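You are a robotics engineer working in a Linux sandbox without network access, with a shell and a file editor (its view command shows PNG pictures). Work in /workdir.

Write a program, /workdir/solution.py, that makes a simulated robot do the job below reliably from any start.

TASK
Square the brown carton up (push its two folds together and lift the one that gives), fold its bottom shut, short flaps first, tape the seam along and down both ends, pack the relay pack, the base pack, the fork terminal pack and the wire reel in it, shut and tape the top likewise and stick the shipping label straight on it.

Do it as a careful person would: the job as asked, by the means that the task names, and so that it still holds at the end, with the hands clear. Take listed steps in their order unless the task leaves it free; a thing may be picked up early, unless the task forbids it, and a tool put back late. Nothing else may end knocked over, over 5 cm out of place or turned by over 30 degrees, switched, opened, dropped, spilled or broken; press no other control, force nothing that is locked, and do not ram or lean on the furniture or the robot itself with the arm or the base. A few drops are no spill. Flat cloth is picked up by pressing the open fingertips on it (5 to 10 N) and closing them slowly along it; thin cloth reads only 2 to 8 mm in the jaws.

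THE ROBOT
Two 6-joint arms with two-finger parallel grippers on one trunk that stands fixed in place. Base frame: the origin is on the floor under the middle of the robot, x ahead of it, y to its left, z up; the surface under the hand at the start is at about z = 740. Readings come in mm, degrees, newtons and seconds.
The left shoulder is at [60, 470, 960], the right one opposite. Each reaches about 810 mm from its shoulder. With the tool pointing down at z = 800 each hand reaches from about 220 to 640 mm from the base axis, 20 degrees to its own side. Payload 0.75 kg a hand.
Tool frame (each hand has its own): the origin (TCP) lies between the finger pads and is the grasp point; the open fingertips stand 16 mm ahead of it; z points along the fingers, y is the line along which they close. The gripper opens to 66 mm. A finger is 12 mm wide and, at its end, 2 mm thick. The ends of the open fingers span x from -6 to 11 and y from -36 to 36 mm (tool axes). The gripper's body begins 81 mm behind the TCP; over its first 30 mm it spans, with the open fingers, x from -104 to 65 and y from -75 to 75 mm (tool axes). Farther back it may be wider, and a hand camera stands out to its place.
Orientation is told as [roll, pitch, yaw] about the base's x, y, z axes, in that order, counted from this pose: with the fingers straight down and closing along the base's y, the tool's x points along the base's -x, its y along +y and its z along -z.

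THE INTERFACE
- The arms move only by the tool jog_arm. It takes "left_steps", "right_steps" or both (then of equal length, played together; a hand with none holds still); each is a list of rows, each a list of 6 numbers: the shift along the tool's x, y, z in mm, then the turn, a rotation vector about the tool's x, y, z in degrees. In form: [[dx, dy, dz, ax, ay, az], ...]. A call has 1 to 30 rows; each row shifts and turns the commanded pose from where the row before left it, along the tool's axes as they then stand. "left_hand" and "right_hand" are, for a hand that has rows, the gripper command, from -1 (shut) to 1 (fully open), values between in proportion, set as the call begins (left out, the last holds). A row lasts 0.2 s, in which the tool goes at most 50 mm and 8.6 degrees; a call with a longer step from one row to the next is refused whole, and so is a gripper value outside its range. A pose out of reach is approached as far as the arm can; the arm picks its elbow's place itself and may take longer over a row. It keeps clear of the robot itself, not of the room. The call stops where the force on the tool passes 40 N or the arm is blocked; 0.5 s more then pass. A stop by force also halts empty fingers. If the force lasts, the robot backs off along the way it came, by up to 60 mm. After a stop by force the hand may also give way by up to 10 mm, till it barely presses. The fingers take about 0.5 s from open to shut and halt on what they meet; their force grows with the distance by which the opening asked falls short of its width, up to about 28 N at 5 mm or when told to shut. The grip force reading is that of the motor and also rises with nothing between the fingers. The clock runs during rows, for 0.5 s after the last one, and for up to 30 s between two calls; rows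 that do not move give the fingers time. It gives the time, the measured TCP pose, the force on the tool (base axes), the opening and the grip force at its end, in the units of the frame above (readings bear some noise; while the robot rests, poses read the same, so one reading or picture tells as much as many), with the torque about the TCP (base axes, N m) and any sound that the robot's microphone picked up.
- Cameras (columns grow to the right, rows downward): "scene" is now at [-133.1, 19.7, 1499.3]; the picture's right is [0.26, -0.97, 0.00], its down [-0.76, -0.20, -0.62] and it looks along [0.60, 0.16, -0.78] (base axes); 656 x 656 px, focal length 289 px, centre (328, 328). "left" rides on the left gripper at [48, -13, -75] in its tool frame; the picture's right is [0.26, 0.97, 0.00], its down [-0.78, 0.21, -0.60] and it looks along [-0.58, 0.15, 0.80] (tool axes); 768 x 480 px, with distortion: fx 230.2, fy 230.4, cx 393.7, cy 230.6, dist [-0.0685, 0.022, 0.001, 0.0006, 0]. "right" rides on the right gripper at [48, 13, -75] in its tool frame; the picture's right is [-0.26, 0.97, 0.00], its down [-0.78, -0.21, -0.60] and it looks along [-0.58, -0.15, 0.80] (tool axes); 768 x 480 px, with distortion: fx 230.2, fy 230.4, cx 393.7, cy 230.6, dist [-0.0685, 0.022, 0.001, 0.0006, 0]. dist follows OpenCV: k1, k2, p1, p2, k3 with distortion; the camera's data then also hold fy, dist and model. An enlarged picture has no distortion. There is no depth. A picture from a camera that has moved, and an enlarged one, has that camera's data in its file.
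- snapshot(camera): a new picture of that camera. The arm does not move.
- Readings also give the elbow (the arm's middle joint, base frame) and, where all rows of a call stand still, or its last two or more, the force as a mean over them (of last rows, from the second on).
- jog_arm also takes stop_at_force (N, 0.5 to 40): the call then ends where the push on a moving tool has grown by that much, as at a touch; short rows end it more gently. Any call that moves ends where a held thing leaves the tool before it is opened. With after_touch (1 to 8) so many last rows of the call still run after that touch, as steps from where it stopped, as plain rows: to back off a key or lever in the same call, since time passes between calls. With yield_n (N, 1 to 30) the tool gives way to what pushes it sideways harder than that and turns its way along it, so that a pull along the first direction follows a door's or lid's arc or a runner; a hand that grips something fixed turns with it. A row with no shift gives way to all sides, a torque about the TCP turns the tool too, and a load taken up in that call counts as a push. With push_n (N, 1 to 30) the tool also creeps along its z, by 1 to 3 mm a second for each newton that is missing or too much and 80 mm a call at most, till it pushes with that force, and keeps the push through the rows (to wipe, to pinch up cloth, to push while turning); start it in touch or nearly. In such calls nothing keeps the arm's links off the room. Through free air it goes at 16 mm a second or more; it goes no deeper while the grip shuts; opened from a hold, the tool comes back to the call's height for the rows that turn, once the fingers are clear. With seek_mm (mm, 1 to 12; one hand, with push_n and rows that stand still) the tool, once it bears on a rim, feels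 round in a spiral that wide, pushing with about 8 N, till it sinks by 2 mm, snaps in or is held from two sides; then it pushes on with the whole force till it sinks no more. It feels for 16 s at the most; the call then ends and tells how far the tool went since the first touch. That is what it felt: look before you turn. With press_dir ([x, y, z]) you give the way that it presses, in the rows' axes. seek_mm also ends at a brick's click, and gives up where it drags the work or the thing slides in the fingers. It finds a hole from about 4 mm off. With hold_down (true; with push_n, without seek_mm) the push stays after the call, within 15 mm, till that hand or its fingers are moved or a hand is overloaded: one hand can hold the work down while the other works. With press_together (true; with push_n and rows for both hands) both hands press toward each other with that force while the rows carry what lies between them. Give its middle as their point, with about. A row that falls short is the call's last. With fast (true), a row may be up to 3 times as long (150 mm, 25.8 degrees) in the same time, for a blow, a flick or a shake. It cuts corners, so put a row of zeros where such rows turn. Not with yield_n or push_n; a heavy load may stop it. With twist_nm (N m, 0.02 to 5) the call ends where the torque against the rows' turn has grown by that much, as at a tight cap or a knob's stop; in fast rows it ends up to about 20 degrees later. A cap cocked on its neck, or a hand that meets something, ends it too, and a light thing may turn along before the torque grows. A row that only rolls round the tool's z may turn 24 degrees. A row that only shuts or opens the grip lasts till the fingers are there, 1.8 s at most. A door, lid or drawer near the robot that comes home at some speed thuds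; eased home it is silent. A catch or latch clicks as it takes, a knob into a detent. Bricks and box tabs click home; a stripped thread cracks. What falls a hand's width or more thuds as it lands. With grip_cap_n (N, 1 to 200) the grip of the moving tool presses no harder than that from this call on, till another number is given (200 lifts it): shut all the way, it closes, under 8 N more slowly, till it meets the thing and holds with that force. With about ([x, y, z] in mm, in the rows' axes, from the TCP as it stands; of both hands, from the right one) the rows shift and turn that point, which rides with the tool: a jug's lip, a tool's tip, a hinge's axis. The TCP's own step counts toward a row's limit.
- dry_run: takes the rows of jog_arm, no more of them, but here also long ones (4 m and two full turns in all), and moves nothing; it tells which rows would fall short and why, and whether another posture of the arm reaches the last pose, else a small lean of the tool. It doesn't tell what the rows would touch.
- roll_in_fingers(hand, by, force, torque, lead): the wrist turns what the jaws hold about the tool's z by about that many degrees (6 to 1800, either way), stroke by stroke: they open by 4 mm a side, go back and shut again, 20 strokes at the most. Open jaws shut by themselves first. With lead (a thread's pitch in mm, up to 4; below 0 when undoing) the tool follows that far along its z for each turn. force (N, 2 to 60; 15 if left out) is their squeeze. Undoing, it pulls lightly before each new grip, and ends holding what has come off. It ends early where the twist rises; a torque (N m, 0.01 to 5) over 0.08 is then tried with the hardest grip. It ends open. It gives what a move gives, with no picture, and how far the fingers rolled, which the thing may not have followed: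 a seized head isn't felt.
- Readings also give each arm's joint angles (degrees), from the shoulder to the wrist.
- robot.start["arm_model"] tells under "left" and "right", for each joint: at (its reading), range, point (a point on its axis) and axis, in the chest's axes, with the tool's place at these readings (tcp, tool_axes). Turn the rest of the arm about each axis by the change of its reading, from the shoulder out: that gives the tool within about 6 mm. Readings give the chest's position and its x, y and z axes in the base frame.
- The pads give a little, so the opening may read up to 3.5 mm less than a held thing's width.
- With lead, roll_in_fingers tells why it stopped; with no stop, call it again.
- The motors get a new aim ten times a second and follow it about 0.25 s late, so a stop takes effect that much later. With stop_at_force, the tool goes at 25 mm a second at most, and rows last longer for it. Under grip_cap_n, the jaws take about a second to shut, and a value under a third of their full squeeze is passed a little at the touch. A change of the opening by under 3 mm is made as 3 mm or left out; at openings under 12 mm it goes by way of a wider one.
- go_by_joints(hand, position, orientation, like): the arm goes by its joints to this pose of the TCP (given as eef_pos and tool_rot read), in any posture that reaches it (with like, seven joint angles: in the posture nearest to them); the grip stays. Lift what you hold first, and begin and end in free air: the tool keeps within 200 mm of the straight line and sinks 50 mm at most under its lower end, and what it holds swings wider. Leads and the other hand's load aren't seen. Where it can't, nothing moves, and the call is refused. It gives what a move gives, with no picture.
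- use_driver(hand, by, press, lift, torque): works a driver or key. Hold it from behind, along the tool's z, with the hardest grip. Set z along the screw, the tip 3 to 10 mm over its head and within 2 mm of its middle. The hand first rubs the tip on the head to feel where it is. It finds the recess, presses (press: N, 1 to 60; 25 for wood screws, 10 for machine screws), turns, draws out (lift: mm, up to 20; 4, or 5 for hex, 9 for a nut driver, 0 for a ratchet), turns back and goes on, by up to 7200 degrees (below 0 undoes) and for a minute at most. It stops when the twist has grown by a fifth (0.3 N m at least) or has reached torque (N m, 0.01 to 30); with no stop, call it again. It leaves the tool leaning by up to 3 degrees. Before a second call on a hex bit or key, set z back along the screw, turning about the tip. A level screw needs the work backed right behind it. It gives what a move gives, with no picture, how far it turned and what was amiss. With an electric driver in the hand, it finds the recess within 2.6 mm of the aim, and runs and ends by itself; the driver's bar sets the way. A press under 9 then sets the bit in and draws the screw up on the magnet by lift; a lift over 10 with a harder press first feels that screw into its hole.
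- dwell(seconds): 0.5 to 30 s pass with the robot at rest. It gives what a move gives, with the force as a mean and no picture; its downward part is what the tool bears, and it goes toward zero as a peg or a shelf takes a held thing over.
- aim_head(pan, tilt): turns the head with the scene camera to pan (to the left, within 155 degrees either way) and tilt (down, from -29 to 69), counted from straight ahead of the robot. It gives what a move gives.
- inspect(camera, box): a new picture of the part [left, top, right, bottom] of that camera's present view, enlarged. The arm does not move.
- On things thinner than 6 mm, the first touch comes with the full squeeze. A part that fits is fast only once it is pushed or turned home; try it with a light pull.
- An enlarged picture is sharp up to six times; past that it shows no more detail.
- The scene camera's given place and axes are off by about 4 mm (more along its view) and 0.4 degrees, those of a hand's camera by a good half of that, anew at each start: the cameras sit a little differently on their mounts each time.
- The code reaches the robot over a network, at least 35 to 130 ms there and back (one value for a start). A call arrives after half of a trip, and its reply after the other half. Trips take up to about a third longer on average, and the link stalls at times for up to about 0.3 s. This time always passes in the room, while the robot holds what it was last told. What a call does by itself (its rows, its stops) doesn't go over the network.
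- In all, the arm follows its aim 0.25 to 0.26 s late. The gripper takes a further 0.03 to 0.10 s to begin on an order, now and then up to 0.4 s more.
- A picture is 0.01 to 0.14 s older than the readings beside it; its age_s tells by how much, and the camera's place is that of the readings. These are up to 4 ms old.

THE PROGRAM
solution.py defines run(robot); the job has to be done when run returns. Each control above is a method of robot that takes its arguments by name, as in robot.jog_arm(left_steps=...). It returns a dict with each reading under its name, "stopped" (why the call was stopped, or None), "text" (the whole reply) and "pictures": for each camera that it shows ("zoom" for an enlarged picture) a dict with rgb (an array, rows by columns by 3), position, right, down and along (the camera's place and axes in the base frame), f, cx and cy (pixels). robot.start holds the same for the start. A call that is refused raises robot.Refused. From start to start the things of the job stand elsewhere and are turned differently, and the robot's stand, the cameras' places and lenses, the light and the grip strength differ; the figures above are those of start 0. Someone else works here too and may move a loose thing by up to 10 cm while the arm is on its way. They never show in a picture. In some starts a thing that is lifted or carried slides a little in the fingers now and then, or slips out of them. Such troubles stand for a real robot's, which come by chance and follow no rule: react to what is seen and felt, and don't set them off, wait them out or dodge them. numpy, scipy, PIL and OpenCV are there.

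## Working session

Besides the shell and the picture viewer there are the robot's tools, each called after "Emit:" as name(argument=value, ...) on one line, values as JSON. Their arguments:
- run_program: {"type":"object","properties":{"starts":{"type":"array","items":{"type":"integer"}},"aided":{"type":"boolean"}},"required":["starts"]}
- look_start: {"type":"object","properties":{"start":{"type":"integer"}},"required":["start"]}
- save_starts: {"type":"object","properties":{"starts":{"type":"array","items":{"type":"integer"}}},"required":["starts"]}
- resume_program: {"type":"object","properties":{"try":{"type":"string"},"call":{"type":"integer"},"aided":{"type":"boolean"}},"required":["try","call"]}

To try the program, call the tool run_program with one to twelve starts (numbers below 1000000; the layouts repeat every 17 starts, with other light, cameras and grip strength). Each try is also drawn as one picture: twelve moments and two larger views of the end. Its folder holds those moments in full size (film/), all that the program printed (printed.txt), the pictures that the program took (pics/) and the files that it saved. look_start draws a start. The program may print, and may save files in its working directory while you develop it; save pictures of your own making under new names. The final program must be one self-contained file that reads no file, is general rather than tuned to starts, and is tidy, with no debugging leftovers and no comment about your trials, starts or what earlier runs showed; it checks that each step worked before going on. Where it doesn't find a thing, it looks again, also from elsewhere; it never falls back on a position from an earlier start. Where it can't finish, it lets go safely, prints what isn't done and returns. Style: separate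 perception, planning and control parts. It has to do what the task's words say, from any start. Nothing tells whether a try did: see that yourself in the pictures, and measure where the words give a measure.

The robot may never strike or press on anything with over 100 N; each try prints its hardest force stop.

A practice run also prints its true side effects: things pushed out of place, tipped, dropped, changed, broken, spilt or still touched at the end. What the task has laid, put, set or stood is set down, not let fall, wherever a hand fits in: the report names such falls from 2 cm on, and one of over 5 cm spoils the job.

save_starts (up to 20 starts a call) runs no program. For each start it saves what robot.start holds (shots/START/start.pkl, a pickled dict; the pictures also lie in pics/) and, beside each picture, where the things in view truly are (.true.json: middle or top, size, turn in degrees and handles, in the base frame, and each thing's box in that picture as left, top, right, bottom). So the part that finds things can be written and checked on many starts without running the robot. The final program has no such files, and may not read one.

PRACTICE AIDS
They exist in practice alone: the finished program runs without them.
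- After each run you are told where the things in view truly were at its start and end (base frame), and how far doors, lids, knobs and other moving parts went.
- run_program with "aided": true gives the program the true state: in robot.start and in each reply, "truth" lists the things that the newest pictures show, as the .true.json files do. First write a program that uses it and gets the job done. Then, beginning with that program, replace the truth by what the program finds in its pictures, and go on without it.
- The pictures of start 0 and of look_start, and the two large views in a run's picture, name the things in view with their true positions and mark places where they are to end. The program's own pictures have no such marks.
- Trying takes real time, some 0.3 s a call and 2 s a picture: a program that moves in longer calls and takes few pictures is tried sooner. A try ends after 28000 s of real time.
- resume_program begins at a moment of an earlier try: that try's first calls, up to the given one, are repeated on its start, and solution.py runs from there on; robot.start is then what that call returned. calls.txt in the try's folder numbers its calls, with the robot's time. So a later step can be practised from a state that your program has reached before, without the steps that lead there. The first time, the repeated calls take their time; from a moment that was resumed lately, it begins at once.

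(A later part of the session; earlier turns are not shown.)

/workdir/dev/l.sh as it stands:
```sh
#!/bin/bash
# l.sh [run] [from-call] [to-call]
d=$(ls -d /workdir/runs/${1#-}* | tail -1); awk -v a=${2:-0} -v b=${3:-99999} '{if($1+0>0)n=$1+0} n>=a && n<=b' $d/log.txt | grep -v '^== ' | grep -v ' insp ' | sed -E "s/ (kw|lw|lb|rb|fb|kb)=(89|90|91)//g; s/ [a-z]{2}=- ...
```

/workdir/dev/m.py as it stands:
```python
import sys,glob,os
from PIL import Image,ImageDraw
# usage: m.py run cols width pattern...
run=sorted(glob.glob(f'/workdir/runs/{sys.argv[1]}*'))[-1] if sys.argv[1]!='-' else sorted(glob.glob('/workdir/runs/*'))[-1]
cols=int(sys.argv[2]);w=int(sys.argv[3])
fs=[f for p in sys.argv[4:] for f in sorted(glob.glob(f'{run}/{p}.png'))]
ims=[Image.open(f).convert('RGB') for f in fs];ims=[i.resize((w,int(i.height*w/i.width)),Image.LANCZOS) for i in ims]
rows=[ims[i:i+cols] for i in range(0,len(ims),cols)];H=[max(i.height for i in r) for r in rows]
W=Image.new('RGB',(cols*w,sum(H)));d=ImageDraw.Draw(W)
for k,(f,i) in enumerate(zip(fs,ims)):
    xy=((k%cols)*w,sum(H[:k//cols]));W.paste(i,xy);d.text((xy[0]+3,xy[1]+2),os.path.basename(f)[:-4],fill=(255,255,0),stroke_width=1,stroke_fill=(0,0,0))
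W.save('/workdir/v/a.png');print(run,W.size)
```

```bash
cd /workdir; bash dev/l.sh 119_start229 440 600
```

```text
   fit carton [369.8 -21.   -1.9  92.4   1.5 -42.1   0.  -39.4] 0.62 1.00
   fit red pack [374.   12.6  88.2] 0.72 1.00
   fit carton [369.7 -21.1  -1.9  92.3   1.5 -42.1   0.  -39.3] 0.62 1.00
   fit reel [319.8 230.2   1.3] 1.00 1.00
447 t1021 jog_ take_item:2009  l[315 231  88] o66 F[ 0  2 -1] ft=-41 kt=-42 kw=88 lw=88
448 t1022 jog_ take_item:2010  l[313 229  86] o66 F[ 0 -1 -2] ft=-41 kt=-42 kw=88 lw=88
449 t1023 jog_ take_item:2010  l[312 231  87] o66 F[ 0  0 -2] ft=-41 kt=-42 kw=88 lw=88
450 t1024 jog_ take_item:2010  l[314 231  88] o66 F[1 0 0] ft=-41 kt=-42 kw=88 lw=88
   fit reel [319.8 230.2  -0.2] 1.00 1.00
452 t1028 jog_ take_item:2013  l[324 230  17] o66 F[ 0  0 -1] ft=-41 kt=-42 kw=88 lw=88
453 t1032 jog_ take_item:2014  l[323 230  17] o52 F[0 0 0] ft=-41 kt=-42 kw=88 lw=88
454 t1038 jog_ pack:2359  l[369 -62 190] o52 F[ 1 -1  3] ft=-41 kt=-42 kw=88 lw=88
455 t1040 jog_ pack:2359  l[369 -66 114] o52 F[-2  5 -1] ft=-41 kt=-42 kw=88 lw=88
456 t1043 jog_ pack:2361  l[367 -60  56] o52 F[-6 11 -2] ft=-41 kt=-42 kw=88 lw=88
457 t1045 jog_ pack:2364  l[368 -61  56] o64 F[  7 -11   0] ft=-41 kt=-42 kw=88 lw=88
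458 t1047 jog_ pack:2367  l[368 -53 100] o64 F[  9 -14   0] ft=-41 kt=-42 kw=88 lw=88
459 t1051 jog_ pack:2368  l[369 136 222] o64 F[ 5 -6  1] ft=-41 kt=-42 kw=88 lw=88
   fit carton [369.8 -21.   -1.9  92.4   1.6 -42.1   0.  -39.4] 0.62 1.00
   fit reel [370.  -55.    4.3] 1.00 1.00
   fit carton [369.8 -21.   -1.8  92.4   1.5 -42.1   0.  -39.4] 0.62 1.00
465 t1057 jog_ carry_by_flaps:2131  l[338 508 361] o64 F[3 0 1] r[ 336 -508  361] o55 F[ 0  0 -2] C[366 -99 792] y178 t90
468 t1062 jog_ carry_by_flaps:2133  l[375 124 176] o55 F[-2  0 -1] r[ 366 -161  180] o55 F[0 0 0] C[366 -99 792] y178 t90 ft=-41 kt=-42 kw=88 lw=88
469 t1065 jog_ carry_by_flaps:2134  l[374  87 136] o55 F[-3  2  0] r[ 365 -126  136] o55 F[-4 -3  0] C[366 -99 792] y178 t90 ft=-41 kt=-42 kw=88 lw=88
470 t1069 jog_ carry_by_flaps:2135  l[375  86 136] o3 F[1 0 0] r[ 366 -126  136] o2 F[-3 -1  0] C[ 366 -100  792] y178 t90 ft=-40 kt=-41 kw=88 lw=88
471 t1075 jog_ carry_by_flaps:2138  l[410  13 135] o3 F[-10   8  -1] r[ 317 -178  137] o2 F[-1 -1  2] C[ 329 -156  792] y155 t90 ft=-40 kt=-41 kw=88 lw=88
472 t1076 dwel carry_by_flaps:2140  C[ 329 -156  792] y155 t90 ft=-40 kt=-41 kw=88 lw=88
473 t1079 jog_ carry_by_flaps:2141  l[411  12 136] o55 F[-5  3  0] r[ 316 -179  136] o55 F[ 1  0 -2] C[ 329 -156  792] y155 t90 ft=-41 kt=-41 kw=88 lw=88
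474 t1081 jog_ carry_by_flaps:2142  l[426  42 176] o55 F[ 8 -7  0] r[ 302 -212  178] o55 F[0 0 0] C[ 329 -156  792] y155 t90 ft=-41 kt=-41 kw=88 lw=88
475 t1083 jog_ carry_by_flaps:2143  l[424  43 227] o55 F[-6  3 -2] r[ 301 -210  224] o55 F[-2  0  0] C[ 329 -156  792] y155 t90 ft=-41 kt=-41 kw=88 lw=88
   fit carton [362.5 -82.3 -25.4  91.4   0.3 -40.2   0.  -40.2] 0.70 1.00
   fit carton [362.3 -82.3 -25.3  91.3   0.2 -40.3   0.  -40.2] 0.69 1.00
484 t1099 jog_ fold_short_flaps:2170  l[210 -26 156] o60 F[ 1 -3  0] r[ 519 -139  156] o60 F[6 5 0] C[ 329 -156  792] y155 t90 ft=-41 kt=-41 lw=88
485 t1104 jog_ fold_short_flaps:2171  l[259 -55  76] o60 F[ 0 -1  2] r[ 467 -110   74] o60 F[1 2 3] C[ 329 -158  792] y155 t90 kt=-41 kw=88 lt=126 lw=88 rt=124
486 t1109 jog_ fold_short_flaps:2172  l[264 -54  76] o21 F[1 0 0] r[ 463 -108   73] o24 F[-3 -2 -1] C[ 332 -161  792] y155 t90 kt=-41 kw=88 lt=139 lw=88 rt=142 stopped in row 3 (left hand): 
487 t1111 jog_ fold_short_flaps:2172  l[264 -54  78] o21 F[ 2 -3  0] r[ 464 -108   73] o24 F[-5 -2 -4] C[ 331 -161  792] y155 t90 kt=-41 kw=88 lt=139 lw=88 rt=139
488 t1130 dwel fold_short_flaps:2173  C[ 332 -161  792] y156 t90 kt=-41 kw=88 lt=139 lw=88 rt=135
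489 t1131 jog_ fold_short_flaps:2176  l[263 -56  81] o60 F[ 6 -9 -1] r[ 467 -109   76] o60 F[ 0  0 -1] C[ 332 -161  792] y156 t90 kt=-41 kw=88 lt=121 lw=88 rt=116
490 t1134 jog_ fold_short_flaps:2177  l[260 -52 218] o60 F[ 2 -3  0] r[ 466 -111  218] o60 F[1 0 0] C[ 332 -161  792] y156 t90 ft=-41 kt=-41 kw=88 lt=84 lw=88 rt=80
   fit carton [364.3 -86.9 -24.4  91.7  86.8 -40.7  83.7 -39.9] 0.68 1.00
   fit carton [364.3 -87.  -24.4  91.7  86.8 -40.8  83.7 -39.8] 0.69 1.00
499 t1149 jog_ fold_long_flaps:2188  l[420  37 114] o66 F[-4  2  0] r[ 304 -221  102] o66 F[ 1 -1 -1] C[ 332 -161  792] y156 t90 ft=-41 kt=-41 kw=88 lt=84 lw=88 rt=80
500 t1155 jog_ fold_long_flaps:2189  l[424   5 126] o66 F[-2  3  0] r[ 353 -140  132] o66 F[4 4 2] C[ 356 -137  792] y158 t90 ft=26 kt=8 lt=86 rt=81 stopped in row 24 (right hand): the force
SETBACK a hand was stopped on its way
501 t1156 jog_ back_off:1960  l[425   5 129] o66 F[ 1  1 -5] C[ 356 -137  792] y158 t90 ft=26 kt=7 lt=86 rt=81
502 t1160 jog_ back_off:1960  l[427  23 313] o66 F[ 0 -1 -1] C[ 356 -137  792] y158 t90 ft=26 kt=-4 lt=86 rt=81
505 t1165 jog_ back_off:1960  r[ 353 -140  132] o66 F[ 0  0 -5] C[ 355 -123  792] y153 t90 ft=12 kt=-4 lt=84 rt=80
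506 t1168 jog_ back_off:1960  r[ 346 -153  304] o66 F[-1 -1 -3] C[ 355 -123  792] y153 t90 ft=4 kt=-4 lt=84 rt=80
   fit carton [392.4 -51.4 -27.   90.3  86.8  -3.6  83.7   4. ] 0.73 1.00
512 t1179 jog_ fold_long_flaps:2188  l[443  47 131] o66 F[-1  0 -1] r[ 338 -159  134] o66 F[-2 -2 -2] C[ 355 -123  792] y153 t90 ft=4 kt=-4 lt=84 rt=80
513 t1183 jog_ fold_long_flaps:2189  l[463  51 123] o66 F[0 2 0] r[ 380 -105  109] o65 F[3 3 2] C[384 -87 792] y156 t90 ft=24 kt=8 lt=85 rt=81 stopped in row 20 (right hand): the force on th
SETBACK a hand was stopped on its way
514 t1185 jog_ back_off:1960  l[465  50 129] o66 F[ 0  1 -3] C[384 -87 792] y156 t90 ft=23 kt=7 lt=85 rt=81
515 t1188 jog_ back_off:1960  l[467  70 315] o66 F[-13   6  -3] C[384 -87 792] y156 t90 ft=22 lt=85 rt=81
518 t1194 jog_ back_off:1960  r[ 380 -106  111] o66 F[ 1  1 -5] C[388 -82 792] y158 t90 ft=10 lt=84 rt=80
519 t1197 jog_ back_off:1960  r[ 374 -117  302] o66 F[-1 -3 -3] C[388 -82 792] y158 t90 ft=4 lt=84 rt=80
   fit carton [420.2  -8.  -22.1  90.6  86.8  -1.4  83.7   4.1] 0.80 0.97
525 t1208 jog_ fold_long_flaps:2188  l[461  93 132] o66 F[0 0 0] r[ 376 -120  135] o66 F[-2 -3 -1] C[388 -82 792] y158 t90 ft=4 lt=84 rt=80
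526 t1214 jog_ fold_long_flaps:2189  l[466  83 166] o66 F[ 3  7 -1] r[408 -67  85] o65 F[ -4 -10   7] C[414 -37 792] y159 t90 ft=4 kt=25 lt=84 rt=82
527 t1219 jog_ fold_long_flaps:2189  l[418  -7 120] o66 F[ 6 -5  3] r[404 -60  85] o66 F[5 3 2] C[410 -31 792] y158 t90 ft=4 kt=67 lt=88 rt=88
528 t1238 dwel fold_long_flaps:2191  C[410 -31 792] y158 t90 ft=4 kt=67 lt=88 rt=88
529 t1240 jog_ fold_long_flaps:2192  l[411  29 189] o66 F[ 3 -1  0] r[400 -60  85] o66 F[0 0 1] C[410 -31 792] y158 t90 ft=4 kt=36 lt=86 rt=85
   fit carton [443.4  41.5 -22.   89.4  90.   36.4  90.   89.8] 0.64 0.95
531 t1243 jog_ fold_long_flaps:2197  l[406  88 179] o50 F[ 4 -2 -2] C[410 -31 792] y158 t90 ft=4 kt=36 lt=86 rt=85
532 t1244 jog_ fold_long_flaps:2198  l[405  87 180] o50 F[ 3 -1 -2] C[410 -31 792] y158 t90 ft=4 kt=36 lt=86 rt=85
533 t1248 jog_ fold_long_flaps:2199  l[389  51 109] o50 F[ 4 -1 11] C[409 -30 792] y158 t90 ft=4 kt=90 lt=90 rt=90
534 t1251 jog_ fold_long_flaps:2200  r[402 -52 201] o66 F[6 7 1] C[409 -30 792] y158 t90 ft=4 kt=90 lt=90 rt=90
   fit carton [442.6  42.6 -22.1  89.4  90.1  90.8  90.   89.8] 0.71 0.89
   fit tape gun [ 520.1 -654.8   11.2] 0.82 0.95
540 t1259 jog_ take_gun:2233  r[ 478 -678   73] o55 F[ 1 -1 -1] ft=4 kt=90 lt=90
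541 t1260 jog_ take_gun:2234  r[ 478 -680   73] o55 F[ 3 -1 -1] ft=4 kt=90 lt=90
   fit tape gun [ 520.1 -654.7   11.2] 0.74 0.95
543 t1264 jog_ take_gun:2238  r[ 477 -679    5] o55 F[ 0  2 -1] ft=4 kt=90 lt=90
544 t1265 jog_ take_gun:2238  r[ 477 -679    0] o55 F[ 0  2 -1] ft=4 kt=90 lt=90
545 t1266 jog_ take_gun:2238  r[ 478 -679    0] o55 F[ 1 -1  5] ft=4 kt=90 lt=90
546 t1268 jog_ take_gun:2238  r[ 477 -680    0] o56 F[-1  0 10] ft=4 kt=90 lt=90
547 t1270 jog_ take_gun:2239  r[ 477 -681   10] o55 F[2 0 0] ft=4 kt=90 lt=90
548 t1271 jog_ take_gun:2240  r[ 477 -680   12] o55 F[ 4 -2 -2] ft=4 kt=90 lt=90
549 t1275 jog_ take_gun:2241  r[ 478 -681   12] o22 F[ 4 -1  0] ft=4 kt=90 lt=90
550 t1279 jog_ take_gun:2243  r[ 478 -679  120] o22 F[ 1  0 -7] rol[ 463 -592  -53] q[  3  57 -41] TRUE[ 457 -595  -70] d0 lean58/26 ft=4 kt=90 lt=90
551 t1280 jog_ take_gun:2244  r[ 479 -680  121] o22 F[ 5 -2 -5] rol[ 465 -593  -51] q[  3  57 -41] TRUE[ 459 -595  -70] d1 lean58/26 ft=4 kt=90 lt=90
552 t1283 jog_ take_gun:2247  r[ 479 -679  200] o22 F[ 3 -2 -5] rol[ 464 -590   28] q[  3  70 -40] TRUE[ 458 -593   10] d1 lean58/26 ft=4 kt=90 lt=90
553 t1289 jog_ show_gun:2263  r[ 383 -151  378] o22 F[-7 -5 -8] rol[  34 -224   92] q[ 42  57 100] TRUE[  36 -208   90] d1 lean-2/21 ft=4 kt=90 lt=90
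554 t1291 jog_ show_gun:2263  r[ 400 -123  384] o22 F[-2  0 -5] rol[  -8 -188   99] q[ 46  56 114] TRUE[  -5 -171   97] d1 lean-7/12 ft=4 kt=90 lt=90
   fit tape gun in the hand [6.  0.9 3.7 4.3 5.5 1.2] 0.63 0.94
556 t1293 jog_ show_gun:2263  r[ 396 -120  388] o22 F[-3 -2 -6] rol[ -11 -187   99] q[ 41  65 119] TRUE[ -12 -184  104] d-1 lean-2/11 C[409 -30 792] y158 t90 ft=4 kt=90 lt=90
   fit tape gun in the hand [ 0.1  0.8  0.9  0.6 -0.1 -0.1] 0.61 0.94
558 t1295 jog_ run_tape:2277  r[ 401 -126  361] o22 F[ 6  3 -2] rol[  -6 -186   71] q[ 38  51 125] TRUE[  -8 -180   76] d-1 lean-2/0 C[409 -30 792] y158 t90 ft=4 kt=90 lt=90 rt=90
559 t1299 jog_ show_gun:2263  r[588  13 346] o22 F[-8 -5 -7] rol[149  72  59] q[ 50  48 109] TRUE[165   0  60] d3 lean3/-2 C[409 -30 792] y158 t90 ft=4 kt=90 lt=90 rt=90
   fit tape gun in the hand [  3.7  -0.3  -4.2 -19.  -21.1   0.7] 0.39 0.53
561 t1302 jog_ lay_strip:2287  r[608 -11 334] o22 F[-4 -2 -8] rol[158  37  44] q[ 35  48 133] TRUE[158 -35  53] d2 lean10/-13 ft=4 kt=90 lt=90
562 t1306 jog_ roll:2311  r[607  -9 258] o22 F[-3 -1 -2] rol[149  17 -33] q[ 36  50 128] TRUE[153 -52 -17] d2 lean16/-9 ft=4 kt=90 lt=90
563 t1307 jog_ roll:2312  r[605 -10 257] o22 F[-11  -6  -1] rol[145  15 -34] q[ 36  51 129] TRUE[147 -57 -16] d2 lean18/-8 ft=4 kt=90 lt=90
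564 t1308 jog_ roll:2312  r[605  -9 254] o22 F[-3 -1  1] rol[146  15 -37] q[ 36  51 128] TRUE[147 -63 -16] d2 lean20/-9 ft=4 kt=90 lt=90
565 t1309 jog_ roll:2312  r[605  -7 253] o22 F[-4 -2  2] rol[145  15 -38] q[ 36  51 129] TRUE[148 -65 -16] d2 lean21/-9 ft=4 kt=90 lt=90
566 t1310 jog_ roll:2312  r[605  -7 253] o22 F[0 1 3] rol[145  15 -38] q[ 36  51 129] TRUE[148 -65 -16] d2 lean21/-9 ft=4 kt=90 lt=90
567 t1312 jog_ roll:2315  l[390  51 109] o51 F[-3  3 14] r[581  -3 234] o22 F[ 0 -6 -2] rol[109  -5 -54] q[ 35  55 132] TRUE[123 -83 -28] d5 lean25/-7 ft=4 kt=90 lt=90
568 t1315 jog_ roll:2317  r[568   4 258] o23 F[21 11 -1] rol[ 91  -3 -30] q[ 33  56 136] TRUE[125 -77  -9] d11 lean23/-9 ft=4 kt=90 lt=90
569 t1319 jog_ roll:2319  l[389  51 108] o50 F[-4  0 13] r[601 -10 298] o22 F[10  6 -2] rol[147  19   6] q[ 33  50 133] TRUE[150 -67  25] d4 lean20/-13 ft=4 kt=90 lt=90
570 t1321 jog_ show_gun:2263  r[586  15 314] o22 F[ 2  2 -4] rol[142  63  25] q[ 48  49 110] TRUE[163 -22  31] d4 lean10/-3 ft=4 kt=90 lt=90
   fit tape gun in the hand [ -3.3   2.   -0.9  -8.4 -27.9   2.3] 0.47 0.66
572 t1328 jog_ lay_strip:2292  r[473 113 246] o22 F[ 0 -3  0] rol[122  56  38] q[113 -29   6] TRUE[135 -24  45] d2 lean10/-26 ft=4 kt=90 lt=90
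573 t1329 jog_ roll:2311  r[473 113 246] o22 F[ 0 -3  0] rol[122  57  38] q[113 -29   6] TRUE[135 -24  45] d2 lean10/-26 ft=4 kt=90 lt=90
574 t1330 jog_ roll:2312  r[473 113 246] o22 F[ 2 -6 -1] rol[119  56  35] q[113 -30   8] TRUE[130 -26  40] d2 lean9/-27 ft=4 kt=90 lt=90
575 t1331 jog_ roll:2312  r[472 113 246] o22 F[ 3 -7 -3] rol[117  55  34] q[113 -30   8] TRUE[126 -27  39] d1 lean10/-27 ft=4 kt=90 lt=90
576 t1332 jog_ roll:2312  r[469 114 247] o22 F[ 8 -1 -4] rol[114  55  35] q[113 -30   8] TRUE[123 -27  41] d1 lean10/-27 ft=4 kt=90 lt=90
577 t1334 jog_ roll:2312  r[467 117 252] o22 F[ 6 -8 -6] rol[111  59  40] q[114 -30   7] TRUE[122 -24  45] d2 lean9/-27 ft=4 kt=90 lt=90
578 t1336 jog_ roll:2315  l[390  55 108] o50 F[-5  6  8] r[470 120 250] o22 F[  2 -14  12] rol[107  67  32] q[109 -30  17] TRUE[114 -15  31] d1 lean7/-28 ft=4 kt=91 lt=97
579 t1340 jog_ roll:2317  r[471 121 249] o22 F[  8 -14   6] rol[106  61  30] q[113 -33  13] TRUE[112 -20  32] d2 lean8/-30 ft=4 kt=91 lt=97
580 t1341 jog_ lay_strip:2295  r[462 121 254] o22 F[10  0 -5] rol[105  63  42] q[113 -30   8] TRUE[116 -18  46] d1 lean9/-26 ft=4 kt=91 lt=97
581 t1347 jog_ show_gun:2263  r[545  54 315] o22 F[ 0  0 -2] rol[81 76 53] q[ 50  51 109] TRUE[108   4  31] d3 lean9/4 ft=4 kt=91 lt=97
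582 t1351 jog_ run_tape:2279  r[370 -99 358] o22 F[ 0  0 -4] rol[ -48 -177   99] q[ 38  52 126] TRUE[ -51 -171   71] d-1 lean-2/4 ft=-5 kt=91 lt=97
SETBACK no tape was laid on the seam
583 t1353 jog_ back_off:1960  r[ 399 -125  400] o22 F[ 1  1 -4] rol[  -9 -187  140] q[ 33  57 132] TRUE[ -10 -182  112] d-1 lean-2/-0 ft=-5 kt=91 lt=97
584 t1359 jog_ back_off:1960  r[ 422 -536  226] o22 F[-9  2 -7] rol[ 339 -527   47] q[ 8 67 -9] TRUE[ 361 -525   23] d-1 lean54/35 ft=-5 kt=91 lt=97
585 t1362 jog_ back_off:1960  r[ 461 -678  202] o22 F[-7  5 -5] rol[ 420 -604   26] q[  3  69 -42] TRUE[ 441 -598    4] d-1 lean57/30 ft=-5 kt=91 lt=97
586 t1364 jog_ back_off:1960  r[ 463 -680  123] o22 F[ 1  0 -3] rol[ 424 -607  -52] q[  3  56 -43] TRUE[ 443 -602  -75] d-1 lean56/30 ft=-5 kt=91 lt=97
587 t1368 jog_ back_off:1960  r[ 466 -681   17] o22 F[ 1  0 -2] rol[ 427 -607 -156] q[  5  40 -46] TRUE[ 467 -583  -90] d3 lean79/9 ft=-5 kt=91 lt=97
588 t1369 jog_ back_off:1960  r[ 465 -680   13] o22 F[ 4 -1  1] ft=-5 kt=91 lt=97
589 t1372 jog_ back_off:1960  r[ 465 -681   13] o56 F[ 2 -1  0] ft=-5 kt=91 lt=97
590 t1374 jog_ back_off:1960  r[ 455 -680   55] o56 F[ 0  0 -1] ft=-5 kt=91 lt=97
591 t1375 jog_ back_off:1960  l[393  54 108] o66 F[-1  1 11] ft=-5 kt=91 lt=96
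592 t1379 jog_ back_off:1960  l[399  71 310] o66 F[ 0  0 -1] ft=-5 kt=53 lt=88
595 t1385 jog_ back_off:1960  r[ 455 -680   56] o66 F[0 0 0] 
596 t1389 jog_ back_off:1960  r[ 453 -682  281] o66 F[ 7 -4  1] 
   fit carton [440.9  50.7 -23.1  89.3  90.2  91.2  90.   89.5] 0.78 0.84
   fit carton [440.9  50.7 -23.1  89.3  90.2  91.2  90.   89.4] 0.77 0.85
```

```bash
cd /workdir; cat src/44_carton.py; sed -n '/^500 /p;/^513 /p' runs/119_start229/log.txt; grep -n "^500 \|^513 " runs/119_start229/calls.txt | cut -c1-300
```

```text
# ----------------------------------------------------------------------------------------------
# Planning: handling the carton
# ----------------------------------------------------------------------------------------------

ROLLING_HEIGHT, SQUEEZE = 250, 8
HANDS_APART = -10
AJAR = 14


def steps(first, last, most):
    return np.linspace(first, last, max(1, math.ceil(abs(last - first) / most)) + 1)


def from_side(hand, position, slope, camera_side=-Z):
    """A hand that points from its own side toward the other, and down by a slope."""
    return pointing(position, (0, -SIDE[hand] * cos(slope), -sin(slope)), camera_side)


def dragging_touches(flat):
    """The hands on the flat carton, in its frame: both wherever the left one reaches it."""
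    left = from_side("left", place(flat, (-30, 70, 9)), 64)
    if spare_reach("left", left) < 10:
        return {"right": from_side("right", (0, -75, 9), 75)}
    return {"right": from_side("right", (0, -190, 10), 75), "left": inverse(flat) @ left}


def dragging_paths(way):
    """Open fingertips press on the flat carton and pull against the table's friction."""
    paths = {}
    for hand, touch in dragging_touches(way[0]).items():
        path = [way[0] @ shift(z=25) @ touch, Press(way[0] @ touch, -7 * Z)]
        for start, end in itertools.pairwise(pose @ touch for pose in way):
            travel = (end - start)[:3, 3]
            path += [Press(pose, 3.5 * travel / (length(travel) + 2) - 7 * Z) for pose in (start, end)]
        paths[hand] = path + [way[-1] @ shift(z=25) @ touch]
    return paths


def dragging_goal(flat, goal, obstacles):
    """One hand alone cannot steer the carton, so it only brings it to a roomy place within the other's reach."""
    if len(dragging_touches(flat)) == 2:
        return goal
    stops = [shift(*(goal - flat)[:3, 3] * (share, 0.5, 0)) @ flat for share in (0.5, 0.75, 1)]
    return max(stops, key=lambda stop: min(35, clearance([stop], FLAT_CLOUD, obstacles)))


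def fold_point(rise, radius):
    """A point on the way of the fold that gives, in the lying carton's frame."""
    return np.array([0, -HALF_LENGTH - radius * cos(rise), CARD + radius * sin(rise)])


def pushing_folds(sleeve, rise, push, out=0, up=0):
    """Both hands with the narrow sides of their fingers against the folds.

    A flat carton only gives where the push passes from its upper layer to its lower one,
    so the left fingers lean back a little from their fold while the right ones overhang theirs.
    """
    across, slope = sleeve[:3, 1], np.interp(rise, (25, 55), (77, 42))
    poses = {"left": from_side("left", (0, HALF_LENGTH + 7 + out, 9 * cos(slope) + up), slope),
             "right": from_side("right", fold_point(rise, 151) + (0, -7 - out, up - 8), 90, -Y)}
    forces = {"left": -0.8 * push * across - 3 * Z * (not up),
              "right": push * (across * cos(rise / 3) - Z * sin(rise / 3))}
    return {hand: Press(sleeve @ poses[hand], forces[hand]) for hand in SIDE}


def closing_in_paths(sleeve):
    return by_hand([pushing_folds(*sleeve, push, out, up)
                    for push, out, up in ((0, 18, 36), (0, 12, 5), (0, 9, 0), (0, 2, 0), (6, 0, 0))])


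def lifting_paths(sleeve, first):
    return by_hand([pushing_folds(sleeve, rise, np.interp(rise, (AJAR, 30, 78), (14, 11, 3)))
                    for rise in steps(first, 78, 10)])


def astride_fold(sleeve, rise, radius=144):
    """The right hand with its fingers on either side of the lifted fold."""
    return sleeve @ from_side("right", fold_point(rise, radius), max(32, 15 + 0.4 * rise), -X)


def raising_path(sleeve, first, last):
    """Near upright the hand bears down, so that the carton does not slide away."""
    return [Press(astride_fold(sleeve, rise), sleeve[:3, 1] * np.interp(rise, (40, 90), (4, 0))
                  - Z * np.interp(rise, (70, 88, 106, 120, 135), (0, 11, 11, 7, 4))) for rise in steps(first, last, 10)]


def squeezing(frame, half_gap, roll, slope, toe, force):
    """Both hands' open fingertips on opposite walls, rolled about the line between them and toed in on one tip."""
    half_gap += 30 * abs(sin(slope * abs(sin(roll)) - toe))
    return {hand: Press(frame @ shift(y=side * half_gap) @ rx(side * slope) @ ry(roll) @ rz(side * toe)
                        @ from_side(hand, (0, 0, 0), 0), -side * force * frame[:3, 1]) for hand, side in SIDE.items()}


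def by_hand(stages):
    return {hand: [stage[hand] for stage in stages] for hand in stages[0]}


def part_of(paths, first, last=None):
    return {hand: path[first:last] for hand, path in paths.items()}


def rolling_paths(start, goal, half_gap, rolls, slope, toe=0):
    """The hands come in, squeeze the carton between them, roll it in the air, set it down and go off."""
    high = shift(z=TABLE + ROLLING_HEIGHT - goal[2, 3]) @ goal

    def stage(frame, up, roll, slope, out=0, force=0):
        return squeezing(frame @ shift(z=up), half_gap + out, roll, slope, toe, force)

    coming = [stage(start, 90, rolls[0], slope, 25), stage(start, 0, rolls[0], slope, 14)]
    carrying = [(start, 0, rolls[0], slope), (start, 85, rolls[0], 0),
                *((high, 0, roll, 0) for roll in steps(*rolls, 45)),
                (goal, 25, rolls[1], 10), (goal, -3, rolls[1], 12)]
    rolling = [stage(*carrying[0]), *(stage(*place, force=SQUEEZE) for place in carrying)]
    going = [stage(goal, up, rolls[1], 12 + up / 8, out) for out, up in ((0, -3), (16, 3), (35, 90))]
    return by_hand(coming), by_hand(rolling), by_hand(going)


def standing_up_paths(sleeve, goal):
    """The lower fingertips bear on the middle of the short walls; the upper ones keep the carton from folding up."""
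    start = sleeve.pose @ shift(*sleeve_middle(sleeve.rise)[:3, 3]) @ shift(z=27)
    return rolling_paths(start, goal.middle @ rz(90) @ shift(27), HALF_LENGTH + CARD + 1, (-90, 0), 13, 3)


def turning_over_paths(carton, goal):
    return rolling_paths(carton.middle @ shift(z=-24), goal.middle @ shift(z=24), HALF_WIDTH + CARD + 1, (-158, 22), 11)


def short_flap_paths(rim):
    """Both hands push the short flaps in and sink astride the end walls, which bends the flaps far past level."""
    way = ((-52, 95), (-52, 56), (4, 42), (2, 10), (4, -32))
    hinge = HALF_LENGTH + CARD / 2
    return {hand: [rim @ from_side(hand, (side * (inward - hinge), -side * 16, up - SHORT_HINGE_DROP), 77)
                   for inward, up in way] for hand, side in SIDE.items()}


def short_flap_bend(rim, pose, opening):
    """How far a hand astride an end wall has its flap bent."""
    return 90 + bearing(rim[2, 3] - SHORT_HINGE_DROP + CARD - pose[2, 3], opening - CARD)


def long_flap_pinches(is_crosswise):
    """The hands in the frames of their long flaps. On a crosswise carton they keep to their own ends."""
    if is_crosswise:
        return {"left": pointing((-50, 0, 44), (0.55, 0, -1), -X), "right": pointing((50, 0, 44), (-0.1, 0, -1), X)}
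    return dict.fromkeys(SIDE, pointing((0, 0, 44), -Z, -X))


def carrying_paths(carton, goal):
    """Each hand takes a long flap by its edge; they carry the carton to its goal, and bend the flaps as it asks."""
    is_crosswise = abs(yaw_of(carton.pose)) > 45
    pinches = long_flap_pinches(is_crosswise)
    first, last = np.minimum([carton.long_flaps, goal.long_flaps], 0 if is_crosswise else HANDS_APART)

    def stage(spot, angles, up=0, back=0):
        rim = carton._replace(pose=on_table(*spot)).rim
        hinge = HALF_WIDTH + CARD / 2
        return {hand: rim @ shift(0, side * hinge, up) @ rx(side * angle) @ shift(z=back) @ pinches[hand]
                for (hand, side), angle in zip(SIDE.items(), angles)}

    start, end = spot_of(carton.pose), spot_of(goal.pose)
    carrying = [stage(spot, first, 16) for spot in np.linspace(start, end, 8) if length(end - start) > 1]
    bending = [stage(end, angles, -2) for angles in np.linspace(first, last, 6)]
    return by_hand([stage(start, first, back=55), stage(start, first), *carrying, *bending, stage(end, last, back=55)])


def on_long_flap(rim, hand, angle, radius, off, slope, camera_side=-Z):
    """A hand that stands off the outer face of its long flap, at a radius from the hinge."""
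    inward, up = radius * sin(angle) - off * cos(angle), radius * cos(angle) + off * sin(angle)
    return rim @ from_side(hand, (0, SIDE[hand] * (HALF_WIDTH + CARD / 2 - inward), up), slope, camera_side)


def long_flap_paths(carton):
    """The right hand folds its flap against the left one as a prop, then clamps that edge while the left one folds."""
    rim, across = carton.rim, carton.rim[:3, 1]
    is_creased = carton.long_flaps[0] > 30
    left_start, right_start = np.minimum(carton.long_flaps, (0, 35))
    prop = -10 if is_creased else 20
    left = functools.partial(on_long_flap, rim, "left")

    def right(angle, off=2):
        return on_long_flap(rim, "right", angle, 52 + angle / 15, off, 50 + angle / 5, -X) @ shift(y=-33)

    def push(angle):
        return CREASE_FORCE * cos(angle) * across

    def weight(angle):
        return -CREASE_FORCE * max(0, sin(angle)) * Z

    stages = [(left(left_start / 2, 95, 60 - left_start / 2, 25), right(right_start, 30) @ shift(z=-90)),
              (left(left_start / 2, prop + 10, 30 - left_start / 2, 25), right(right_start, 20)),
              (left(left_start, prop, 5, 25), right(right_start, 4))]
    stages += [(Press(left(min(0, left_start + 0.7 * (angle - right_start)), prop, 4, 25), -push(angle)),
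                Press(right(angle), push(angle) + weight(angle))) for angle in steps(right_start, 90, 15)]
    clamp = Press(right(90), -8 * Z)
    stages += [(left(left_start / 2, radius, 25, 25), clamp) for radius in (prop, 62)]
    if not is_creased:
        stages += [(left(left_start / 2, 62, 6, 25), clamp)]
        stages += [(Press(left(angle, 62 + angle / 10, 4 + angle / 12, 25 + angle / 9),
                          weight(angle) - push(0.8 * angle)),
                    Press(right(90), push(0.8 * angle) - 8 * Z)) for angle in steps(0, 88, 15)]
    return {hand: list(path) for hand, path in zip(SIDE, zip(*stages))}


def holding_path(rim):
    """The left hand follows its creased flap's edge down with its pads, and ends across the seam on both flaps."""
    def on_edge(angle, up):
        return on_long_flap(rim @ shift(-52), "left", 90, FLAP * sin(angle) + angle / 6, FLAP * cos(angle) + up,
                            27 - angle / 10)

    return [shift(*rim[:3, 0] * 30) @ on_edge(32, 22), on_edge(35, 16),
            *(Press(on_edge(angle, 10), -np.interp(angle, (40, 60, 80), (0, 2, 4)) * Z) for angle in range(40, 81, 10)),
            Press(on_edge(90, 12), -12 * Z)]


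500 t1155 jog_ fold_long_flaps:2189  l[424   5 126] o66 F[-2  3  0] r[ 353 -140  132] o66 F[4 4 2] C[ 356 -137  792] y158 t90 fb=90 ft=26 kb=90 kt=8 kw=89 lb=90 lt=86 lw=89 rt=81 stopped in row 24 (right hand): the force on the tool passed its limit at 40 N (the readings are from after the stop); the commanded pose is now the measured one
513 t1183 jog_ fold_long_flaps:2189  l[463  51 123] o66 F[0 2 0] r[ 380 -105  109] o65 F[3 3 2] C[384 -87 792] y156 t90 fb=90 ft=24 kb=90 kt=8 kw=89 lb=90 lt=85 lw=89 rt=81 stopped in row 20 (right hand): the force on the tool passed its limit at 40 N (the readings are from after the stop); the commanded pose is now the measured one
500:500 1154.7 s jog_arm
513:513 1183.4 s jog_arm
```

```bash
cd /workdir; for s in 205 220 228 229 230 231 232 233 234 235 236 237; do grep -h "fold_long_flaps:2189\|fold_long_flaps:2188" runs/119_start$s/log.txt | tail -3 | sed -E "s/ (kw|lw|lb|rb|fb|kb)=(88|89|90|91)//g; s/jog_ fold_long_flaps//" | cut -c1-150 | sed "s/^/$s /"; done; python3 dev/m.py 119_start229 3 500 v/0495 v/0496 v/0508 2>&1 | tail -1; ls runs/119_start229/v | sed -n '/049/p;/050/p' | tr '\n' ' '
```

```text
205 555 t1291 :2188  l[374  72 112] o66 F[-2  1  0] r[ 277 -193  106] o66 F[ 0 -1  0] C[ 302 -130  792] y160 t90 ft=-39 kt=-41 lt=84 rt=86
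205 556 t1297 :2189  l[364  47 118] o66 F[ 7 -5 -6] r[ 310 -105   89] o66 F[-5 -7  9] C[ 301 -134  792] y160 t90 ft=90 kt=-33 lt=90 rt=90
205 557 t1304 :2189  l[330 -50 117] o66 F[0 2 3] r[ 310 -104   89] o66 F[1 0 2] C[ 301 -134  792] y160 t90 ft=90 kt=85 lt=90 rt=90
220 549 t1269 :2188  l[373  62 111] o66 F[ 0 -1 -2] r[ 273 -201  100] o66 F[-3  0 -1] C[ 303 -141  792] y159 t90 ft=-42 kt=-41 lt=84 rt=89
220 550 t1275 :2189  l[366  37 118] o66 F[ 7 -5 -6] r[ 309 -114   92] o66 F[-1 -5 12] C[ 305 -142  792] y160 t90 ft=90 kt=-31 lt=90 rt=90
220 551 t1282 :2189  l[325 -59 116] o66 F[-5  6  2] r[ 310 -113   92] o66 F[1 0 9] C[ 305 -142  792] y160 t90 ft=90 kt=86 lt=90 rt=90
228 468 t1054 :2188  l[380  71 112] o66 F[-3  2 -1] r[ 278 -193  101] o66 F[ 0  0 -1] C[ 305 -129  792] y159 t90 ft=-42 kt=-42 lt=84 rt=89
228 469 t1061 :2189  l[370  45 118] o66 F[ 5 -6 -6] r[ 314 -105   92] o65 F[-4 -8 13] C[ 306 -130  792] y159 t90 ft=90 kt=-33 lt=90 rt=90
228 470 t1068 :2189  l[334 -50 118] o66 F[ 1 -1  2] r[ 315 -103   92] o66 F[2 1 8] C[ 306 -130  792] y159 t90 ft=90 kt=85 lt=90 rt=90
229 525 t1208 :2188  l[461  93 132] o66 F[0 0 0] r[ 376 -120  135] o66 F[-2 -3 -1] C[388 -82 792] y158 t90 ft=4 kt=-2 lt=84 rt=80
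229 526 t1214 :2189  l[466  83 166] o66 F[ 3  7 -1] r[408 -67  85] o65 F[ -4 -10   7] C[414 -37 792] y159 t90 ft=4 kt=25 lt=84 rt=82
229 527 t1219 :2189  l[418  -7 120] o66 F[ 6 -5  3] r[404 -60  85] o66 F[5 3 2] C[410 -31 792] y158 t90 ft=4 kt=67 lt=88 rt=88
230 494 t1168 :2188  l[463  67 116] o66 F[-6  3  0] r[ 341 -189  100] o66 F[-3 -3  0] C[ 375 -122  792] y155 t90 ft=-42 kt=-41 lt=84 rt=87
230 495 t1175 :2189  l[448  44 118] o66 F[11 -6 -6] r[ 385 -104   91] o66 F[-3 -7 11] C[ 373 -126  792] y155 t90 ft=90 kt=-33 lt=90 rt=90
230 496 t1181 :2189  l[407 -49 117] o66 F[10 -6  1] r[ 385 -103   91] o66 F[ 0 -1  6] C[ 373 -126  792] y155 t90 ft=90 kt=84 lt=90 rt=90
231 447 t1043 :2188  l[413  73 111] o66 F[-4  3  0] r[ 312 -195  100] o66 F[-1 -2 -3] C[ 347 -127  792] y160 t90 ft=-42 kt=-42 lt=84 rt=89
231 448 t1049 :2189  l[402  46 119] o66 F[10 -5 -5] r[ 348 -106   92] o66 F[-5 -8 13] C[ 349 -129  792] y160 t90 ft=90 kt=-33 lt=90 rt=90
231 449 t1056 :2189  l[364 -51 117] o66 F[ 3 -2  3] r[ 349 -103   92] o66 F[3 5 4] C[ 349 -129  792] y160 t90 ft=90 kt=85 lt=90 rt=90
232 464 t1067 :2188  l[375  72 112] o66 F[-3  2  0] r[ 277 -193  104] o66 F[-2  0  0] C[ 301 -131  792] y159 t90 ft=-40 kt=-41 lt=84 rt=89
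232 465 t1074 :2189  l[366  49 116] o66 F[ 2 -2 -5] r[ 312 -105   92] o66 F[-4 -9 12] C[ 300 -134  792] y159 t90 ft=90 kt=-34 lt=90 rt=90
232 466 t1080 :2189  l[330 -51 117] o66 F[ 4 -4  2] r[ 312 -102   91] o66 F[3 2 8] C[ 300 -133  792] y159 t90 ft=90 kt=86 lt=90 rt=90
233 492 t1144 :2188  l[372  73 113] o66 F[-1  1  0] r[ 272 -190  104] o66 F[-3 -1  0] C[ 309 -122  792] y159 t90 ft=-40 kt=-41 lt=84 rt=88
233 493 t1151 :2189  l[361  50 118] o66 F[ 7 -5 -5] r[ 307 -103   89] o66 F[-3 -8  8] C[ 307 -126  792] y159 t90 ft=90 kt=-34 lt=90 rt=90
233 494 t1158 :2189  l[324 -48 117] o66 F[-3  4  3] r[ 307 -102   89] o66 F[0 0 2] C[ 307 -126  792] y159 t90 ft=90 kt=86 lt=90 rt=90
234 483 t1106 :2188  l[419  73 113] o66 F[-6  3  0] r[ 324 -197   99] o66 F[ 0 -1 -3] C[ 351 -128  792] y161 t90 ft=-42 kt=-42 lt=84 rt=87
234 484 t1113 :2189  l[407  47 118] o66 F[10 -5 -5] r[ 358 -107   93] o66 F[-2 -5 11] C[ 351 -131  792] y161 t90 ft=90 kt=-34 lt=90 rt=90
234 485 t1120 :2189  l[372 -50 117] o66 F[-4  5  1] r[ 359 -105   93] o66 F[3 0 8] C[ 351 -131  792] y161 t90 ft=90 kt=86 lt=90 rt=90
235 486 t1125 :2189  l[365   3 121] o66 F[ 1  1 -5] r[ 304 -122   91] o66 F[-5 -9  6] C[ 294 -146  792] y155 t90 ft=89 kt=-21 lt=90 rt=90
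235 487 t1132 :2189  l[333 -60 125] o66 F[-7 12  6] r[ 305 -121   90] o66 F[-1 -6  8] C[ 294 -146  792] y155 t90 ft=90 kt=76 lt=90 rt=90
235 488 t1134 :2189  l[326 -68 118] o66 F[-3  3  3] r[ 305 -121   90] o66 F[0 0 5] C[ 294 -146  792] y155 t90 ft=90 kt=85 lt=90 rt=90
236 496 t1123 :2188  l[378  73 113] o66 F[-3  2  0] r[ 279 -191  100] o66 F[-2 -1 -1] C[ 303 -128  792] y159 t90 ft=-41 kt=-42 lt=84 rt=85
236 497 t1130 :2189  l[369  48 119] o66 F[ 8 -5 -5] r[ 314 -103   91] o65 F[-1 -6 13] C[ 303 -130  792] y160 t90 ft=90 kt=-33 lt=90 rt=90
236 498 t1136 :2189  l[332 -48 117] o66 F[ 1 -1  1] r[ 314 -102   91] o66 F[ 0 -1  7] C[ 303 -130  792] y159 t90 ft=90 kt=84 lt=90 rt=90
237 465 t1056 :2188  l[380  52 112] o66 F[-4  1  0] r[ 276 -212  100] o66 F[-1  0 -1] C[ 305 -150  792] y159 t90 ft=-42 kt=-43 lt=84 rt=89
237 466 t1062 :2189  l[369  26 119] o66 F[ 7 -6 -4] r[ 313 -125   92] o65 F[-6 -9 14] C[ 304 -153  792] y159 t90 ft=90 kt=-34 lt=90 rt=90
237 467 t1069 :2189  l[331 -71 115] o66 F[ 2 -2  1] r[ 314 -123   92] o65 F[ 0 -1  8] C[ 305 -151  792] y159 t90 ft=90 kt=88 lt=90 rt=90
/workdir/runs/119_start229 (1500, 500)
0049.pkl 0049.png 0495.pkl 0495.png 0496.pkl 0496.png 0509.pkl 0509.png 
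```

```bash
cd /workdir; for s in 119_start205 119_start220 119_start228 119_start229 119_start230 119_start231 119_start235 118_start214 118_start218; do echo -n "$s: "; grep -h "fold_short_flaps:21[67]" runs/$s/log.txt | grep " [lr]t=[0-9][0-9]" | python3 -c "
import sys,re
for l in sys.stdin:
    m=re.search(r'r\[ *(\S+) +(\S+) +(\S+)\] o(\d+)',l);print((m[3]+'/o'+m[4] if m else 'dwell'),re.search(r'lt=(\d+)',l)[1],re.search(r'rt=(\d+)',l)[1],'S' if 'stopped' in l else '',end='| ')
print()"; done; echo; for f in runs/1{09,18,19}_*/log.txt; do grep -h "fold_short_flaps" $f | grep -B0 " l\[.* 2[0-9][0-9]\] o60" | grep -oE "(l|r)[tb]=[0-9]+" | tr '\n' ' '; echo -n "; "; done
```

```text
119_start205: 73/o60 129 127 | 72/o26 139 146 S| 72/o26 138 144 | dwell 139 142 | 76/o60 123 122 | 217/o60 84 86 | 
119_start220: 72/o60 132 130 | 72/o28 139 146 | dwell 139 146 | 72/o60 129 128 | 207/o60 84 89 | 
119_start228: 73/o60 132 129 | 72/o29 139 148 S| 72/o29 139 148 | dwell 139 146 | 74/o60 124 125 | 217/o60 84 89 | 
119_start229: 74/o60 126 124 | 73/o24 139 142 S| 73/o24 139 139 | dwell 139 135 | 76/o60 121 116 | 218/o60 84 80 | 
119_start230: 73/o60 129 126 | 72/o28 139 145 S| 74/o28 139 145 | dwell 139 142 | 81/o60 121 121 | 217/o60 84 87 | 
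119_start231: 73/o60 130 127 | 73/o28 139 146 | dwell 139 146 | 73/o60 128 126 | 203/o60 84 89 | 
119_start235: 73/o60 128 128 | 73/o26 139 146 | dwell 139 146 | 73/o60 125 127 | 204/o60 84 89 | 
118_start214: 73/o60 130 127 | 72/o28 139 145 | dwell 139 146 | 72/o60 128 127 | 205/o60 84 89 | 
118_start218: 74/o60 128 130 | 73/o26 139 147 S| 73/o26 138 147 | dwell 139 145 | 75/o61 125 124 | 216/o60 84 89 | 

lb=90 rb=92 lb=90 lt=84 rb=90 rt=87 ; lb=89 rb=89 lb=90 lt=84 rb=90 rt=89 ; lb=91 rb=91 lb=90 lt=84 rb=90 rt=81 ; lb=90 rb=88 lb=90 lt=84 rb=90 rt=88 ; lb=88 rb=90 lb=90 lt=84 rb=90 rt=87 ; lb=90 rb=89 lb=90 lt=84 rb=90 rt=90 ; lb=88 rb=90 lb=90 lt=84 rb=90 rt=88 ; lb=88 rb=89 ; lb=88 rb=90 lb=90 lt=84 rb=90 rt=87 ; lb=90 rb=90 lb=90 lt=84 rb=90 rt=90 ; lb=87 rb=89 lb=90 lt=84 rb=90 rt=86 ; lb=88 rb=89 lb=90 lt=84 rb=90 rt=87 ; lb=82 rb=85 lb=90 lt=84 rb=90 rt=89 ; lb=91 rb=89 lb=90 lt=84 rb=90 rt=88 ; lb=88 rb=93 lb=90 lt=84 rb=90 rt=88 ; lb=83 rb=90 lb=90 lt=84 rb=90 rt=89 ; lb=91 rb=90 lb=90 lt=84 rb=90 rt=90 ; lb=90 rb=90 lb=90 lt=84 rb=90 rt=90 ; lb=83 rb=87 lb=90 lt=84 rb=90 rt=88 ; lb=89 rb=90 lb=90 lt=84 rb=90 rt=89 ; lb=90 rb=90 lb=90 lt=84 rb=90 rt=82 ; lb=88 rb=91 lb=90 lt=84 rb=90 rt=89 ; lb=89 rb=90 lb=90 lt=84 rb=90 rt=89 ; lb=90 rb=89 lb=90 lt=84 rb=90 rt=86 ; lb=96 rb=97 lb=90 lt=84 rb=90 rt=89 ; lb=89 rb=91 lb=90 lt=84 rb=90 rt=89 ; lb=88 rb=88 lb=90 lt=84 rb=90 rt=80 ; lb=83 rb=91 lb=90 lt=84 rb=90 rt=87 ; lb=89 rb=90 lb=90 lt=84 rb=90 rt=89 ; lb=89 rb=91 lb=90 lt=84 rb=90 rt=89 ; lb=90 rb=89 lb=90 lt=84 rb=90 rt=88 ; lb=89 rb=92 lb=90 lt=84 rb=90 rt=87 ; lb=89 rb=90 lb=90 lt=84 rb=90 rt=89 ; lb=87 rb=83 lb=90 lt=84 rb=90 rt=85 ; lb=88 rb=91 lb=90 lt=84 rb=90 rt=89 ; 
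```

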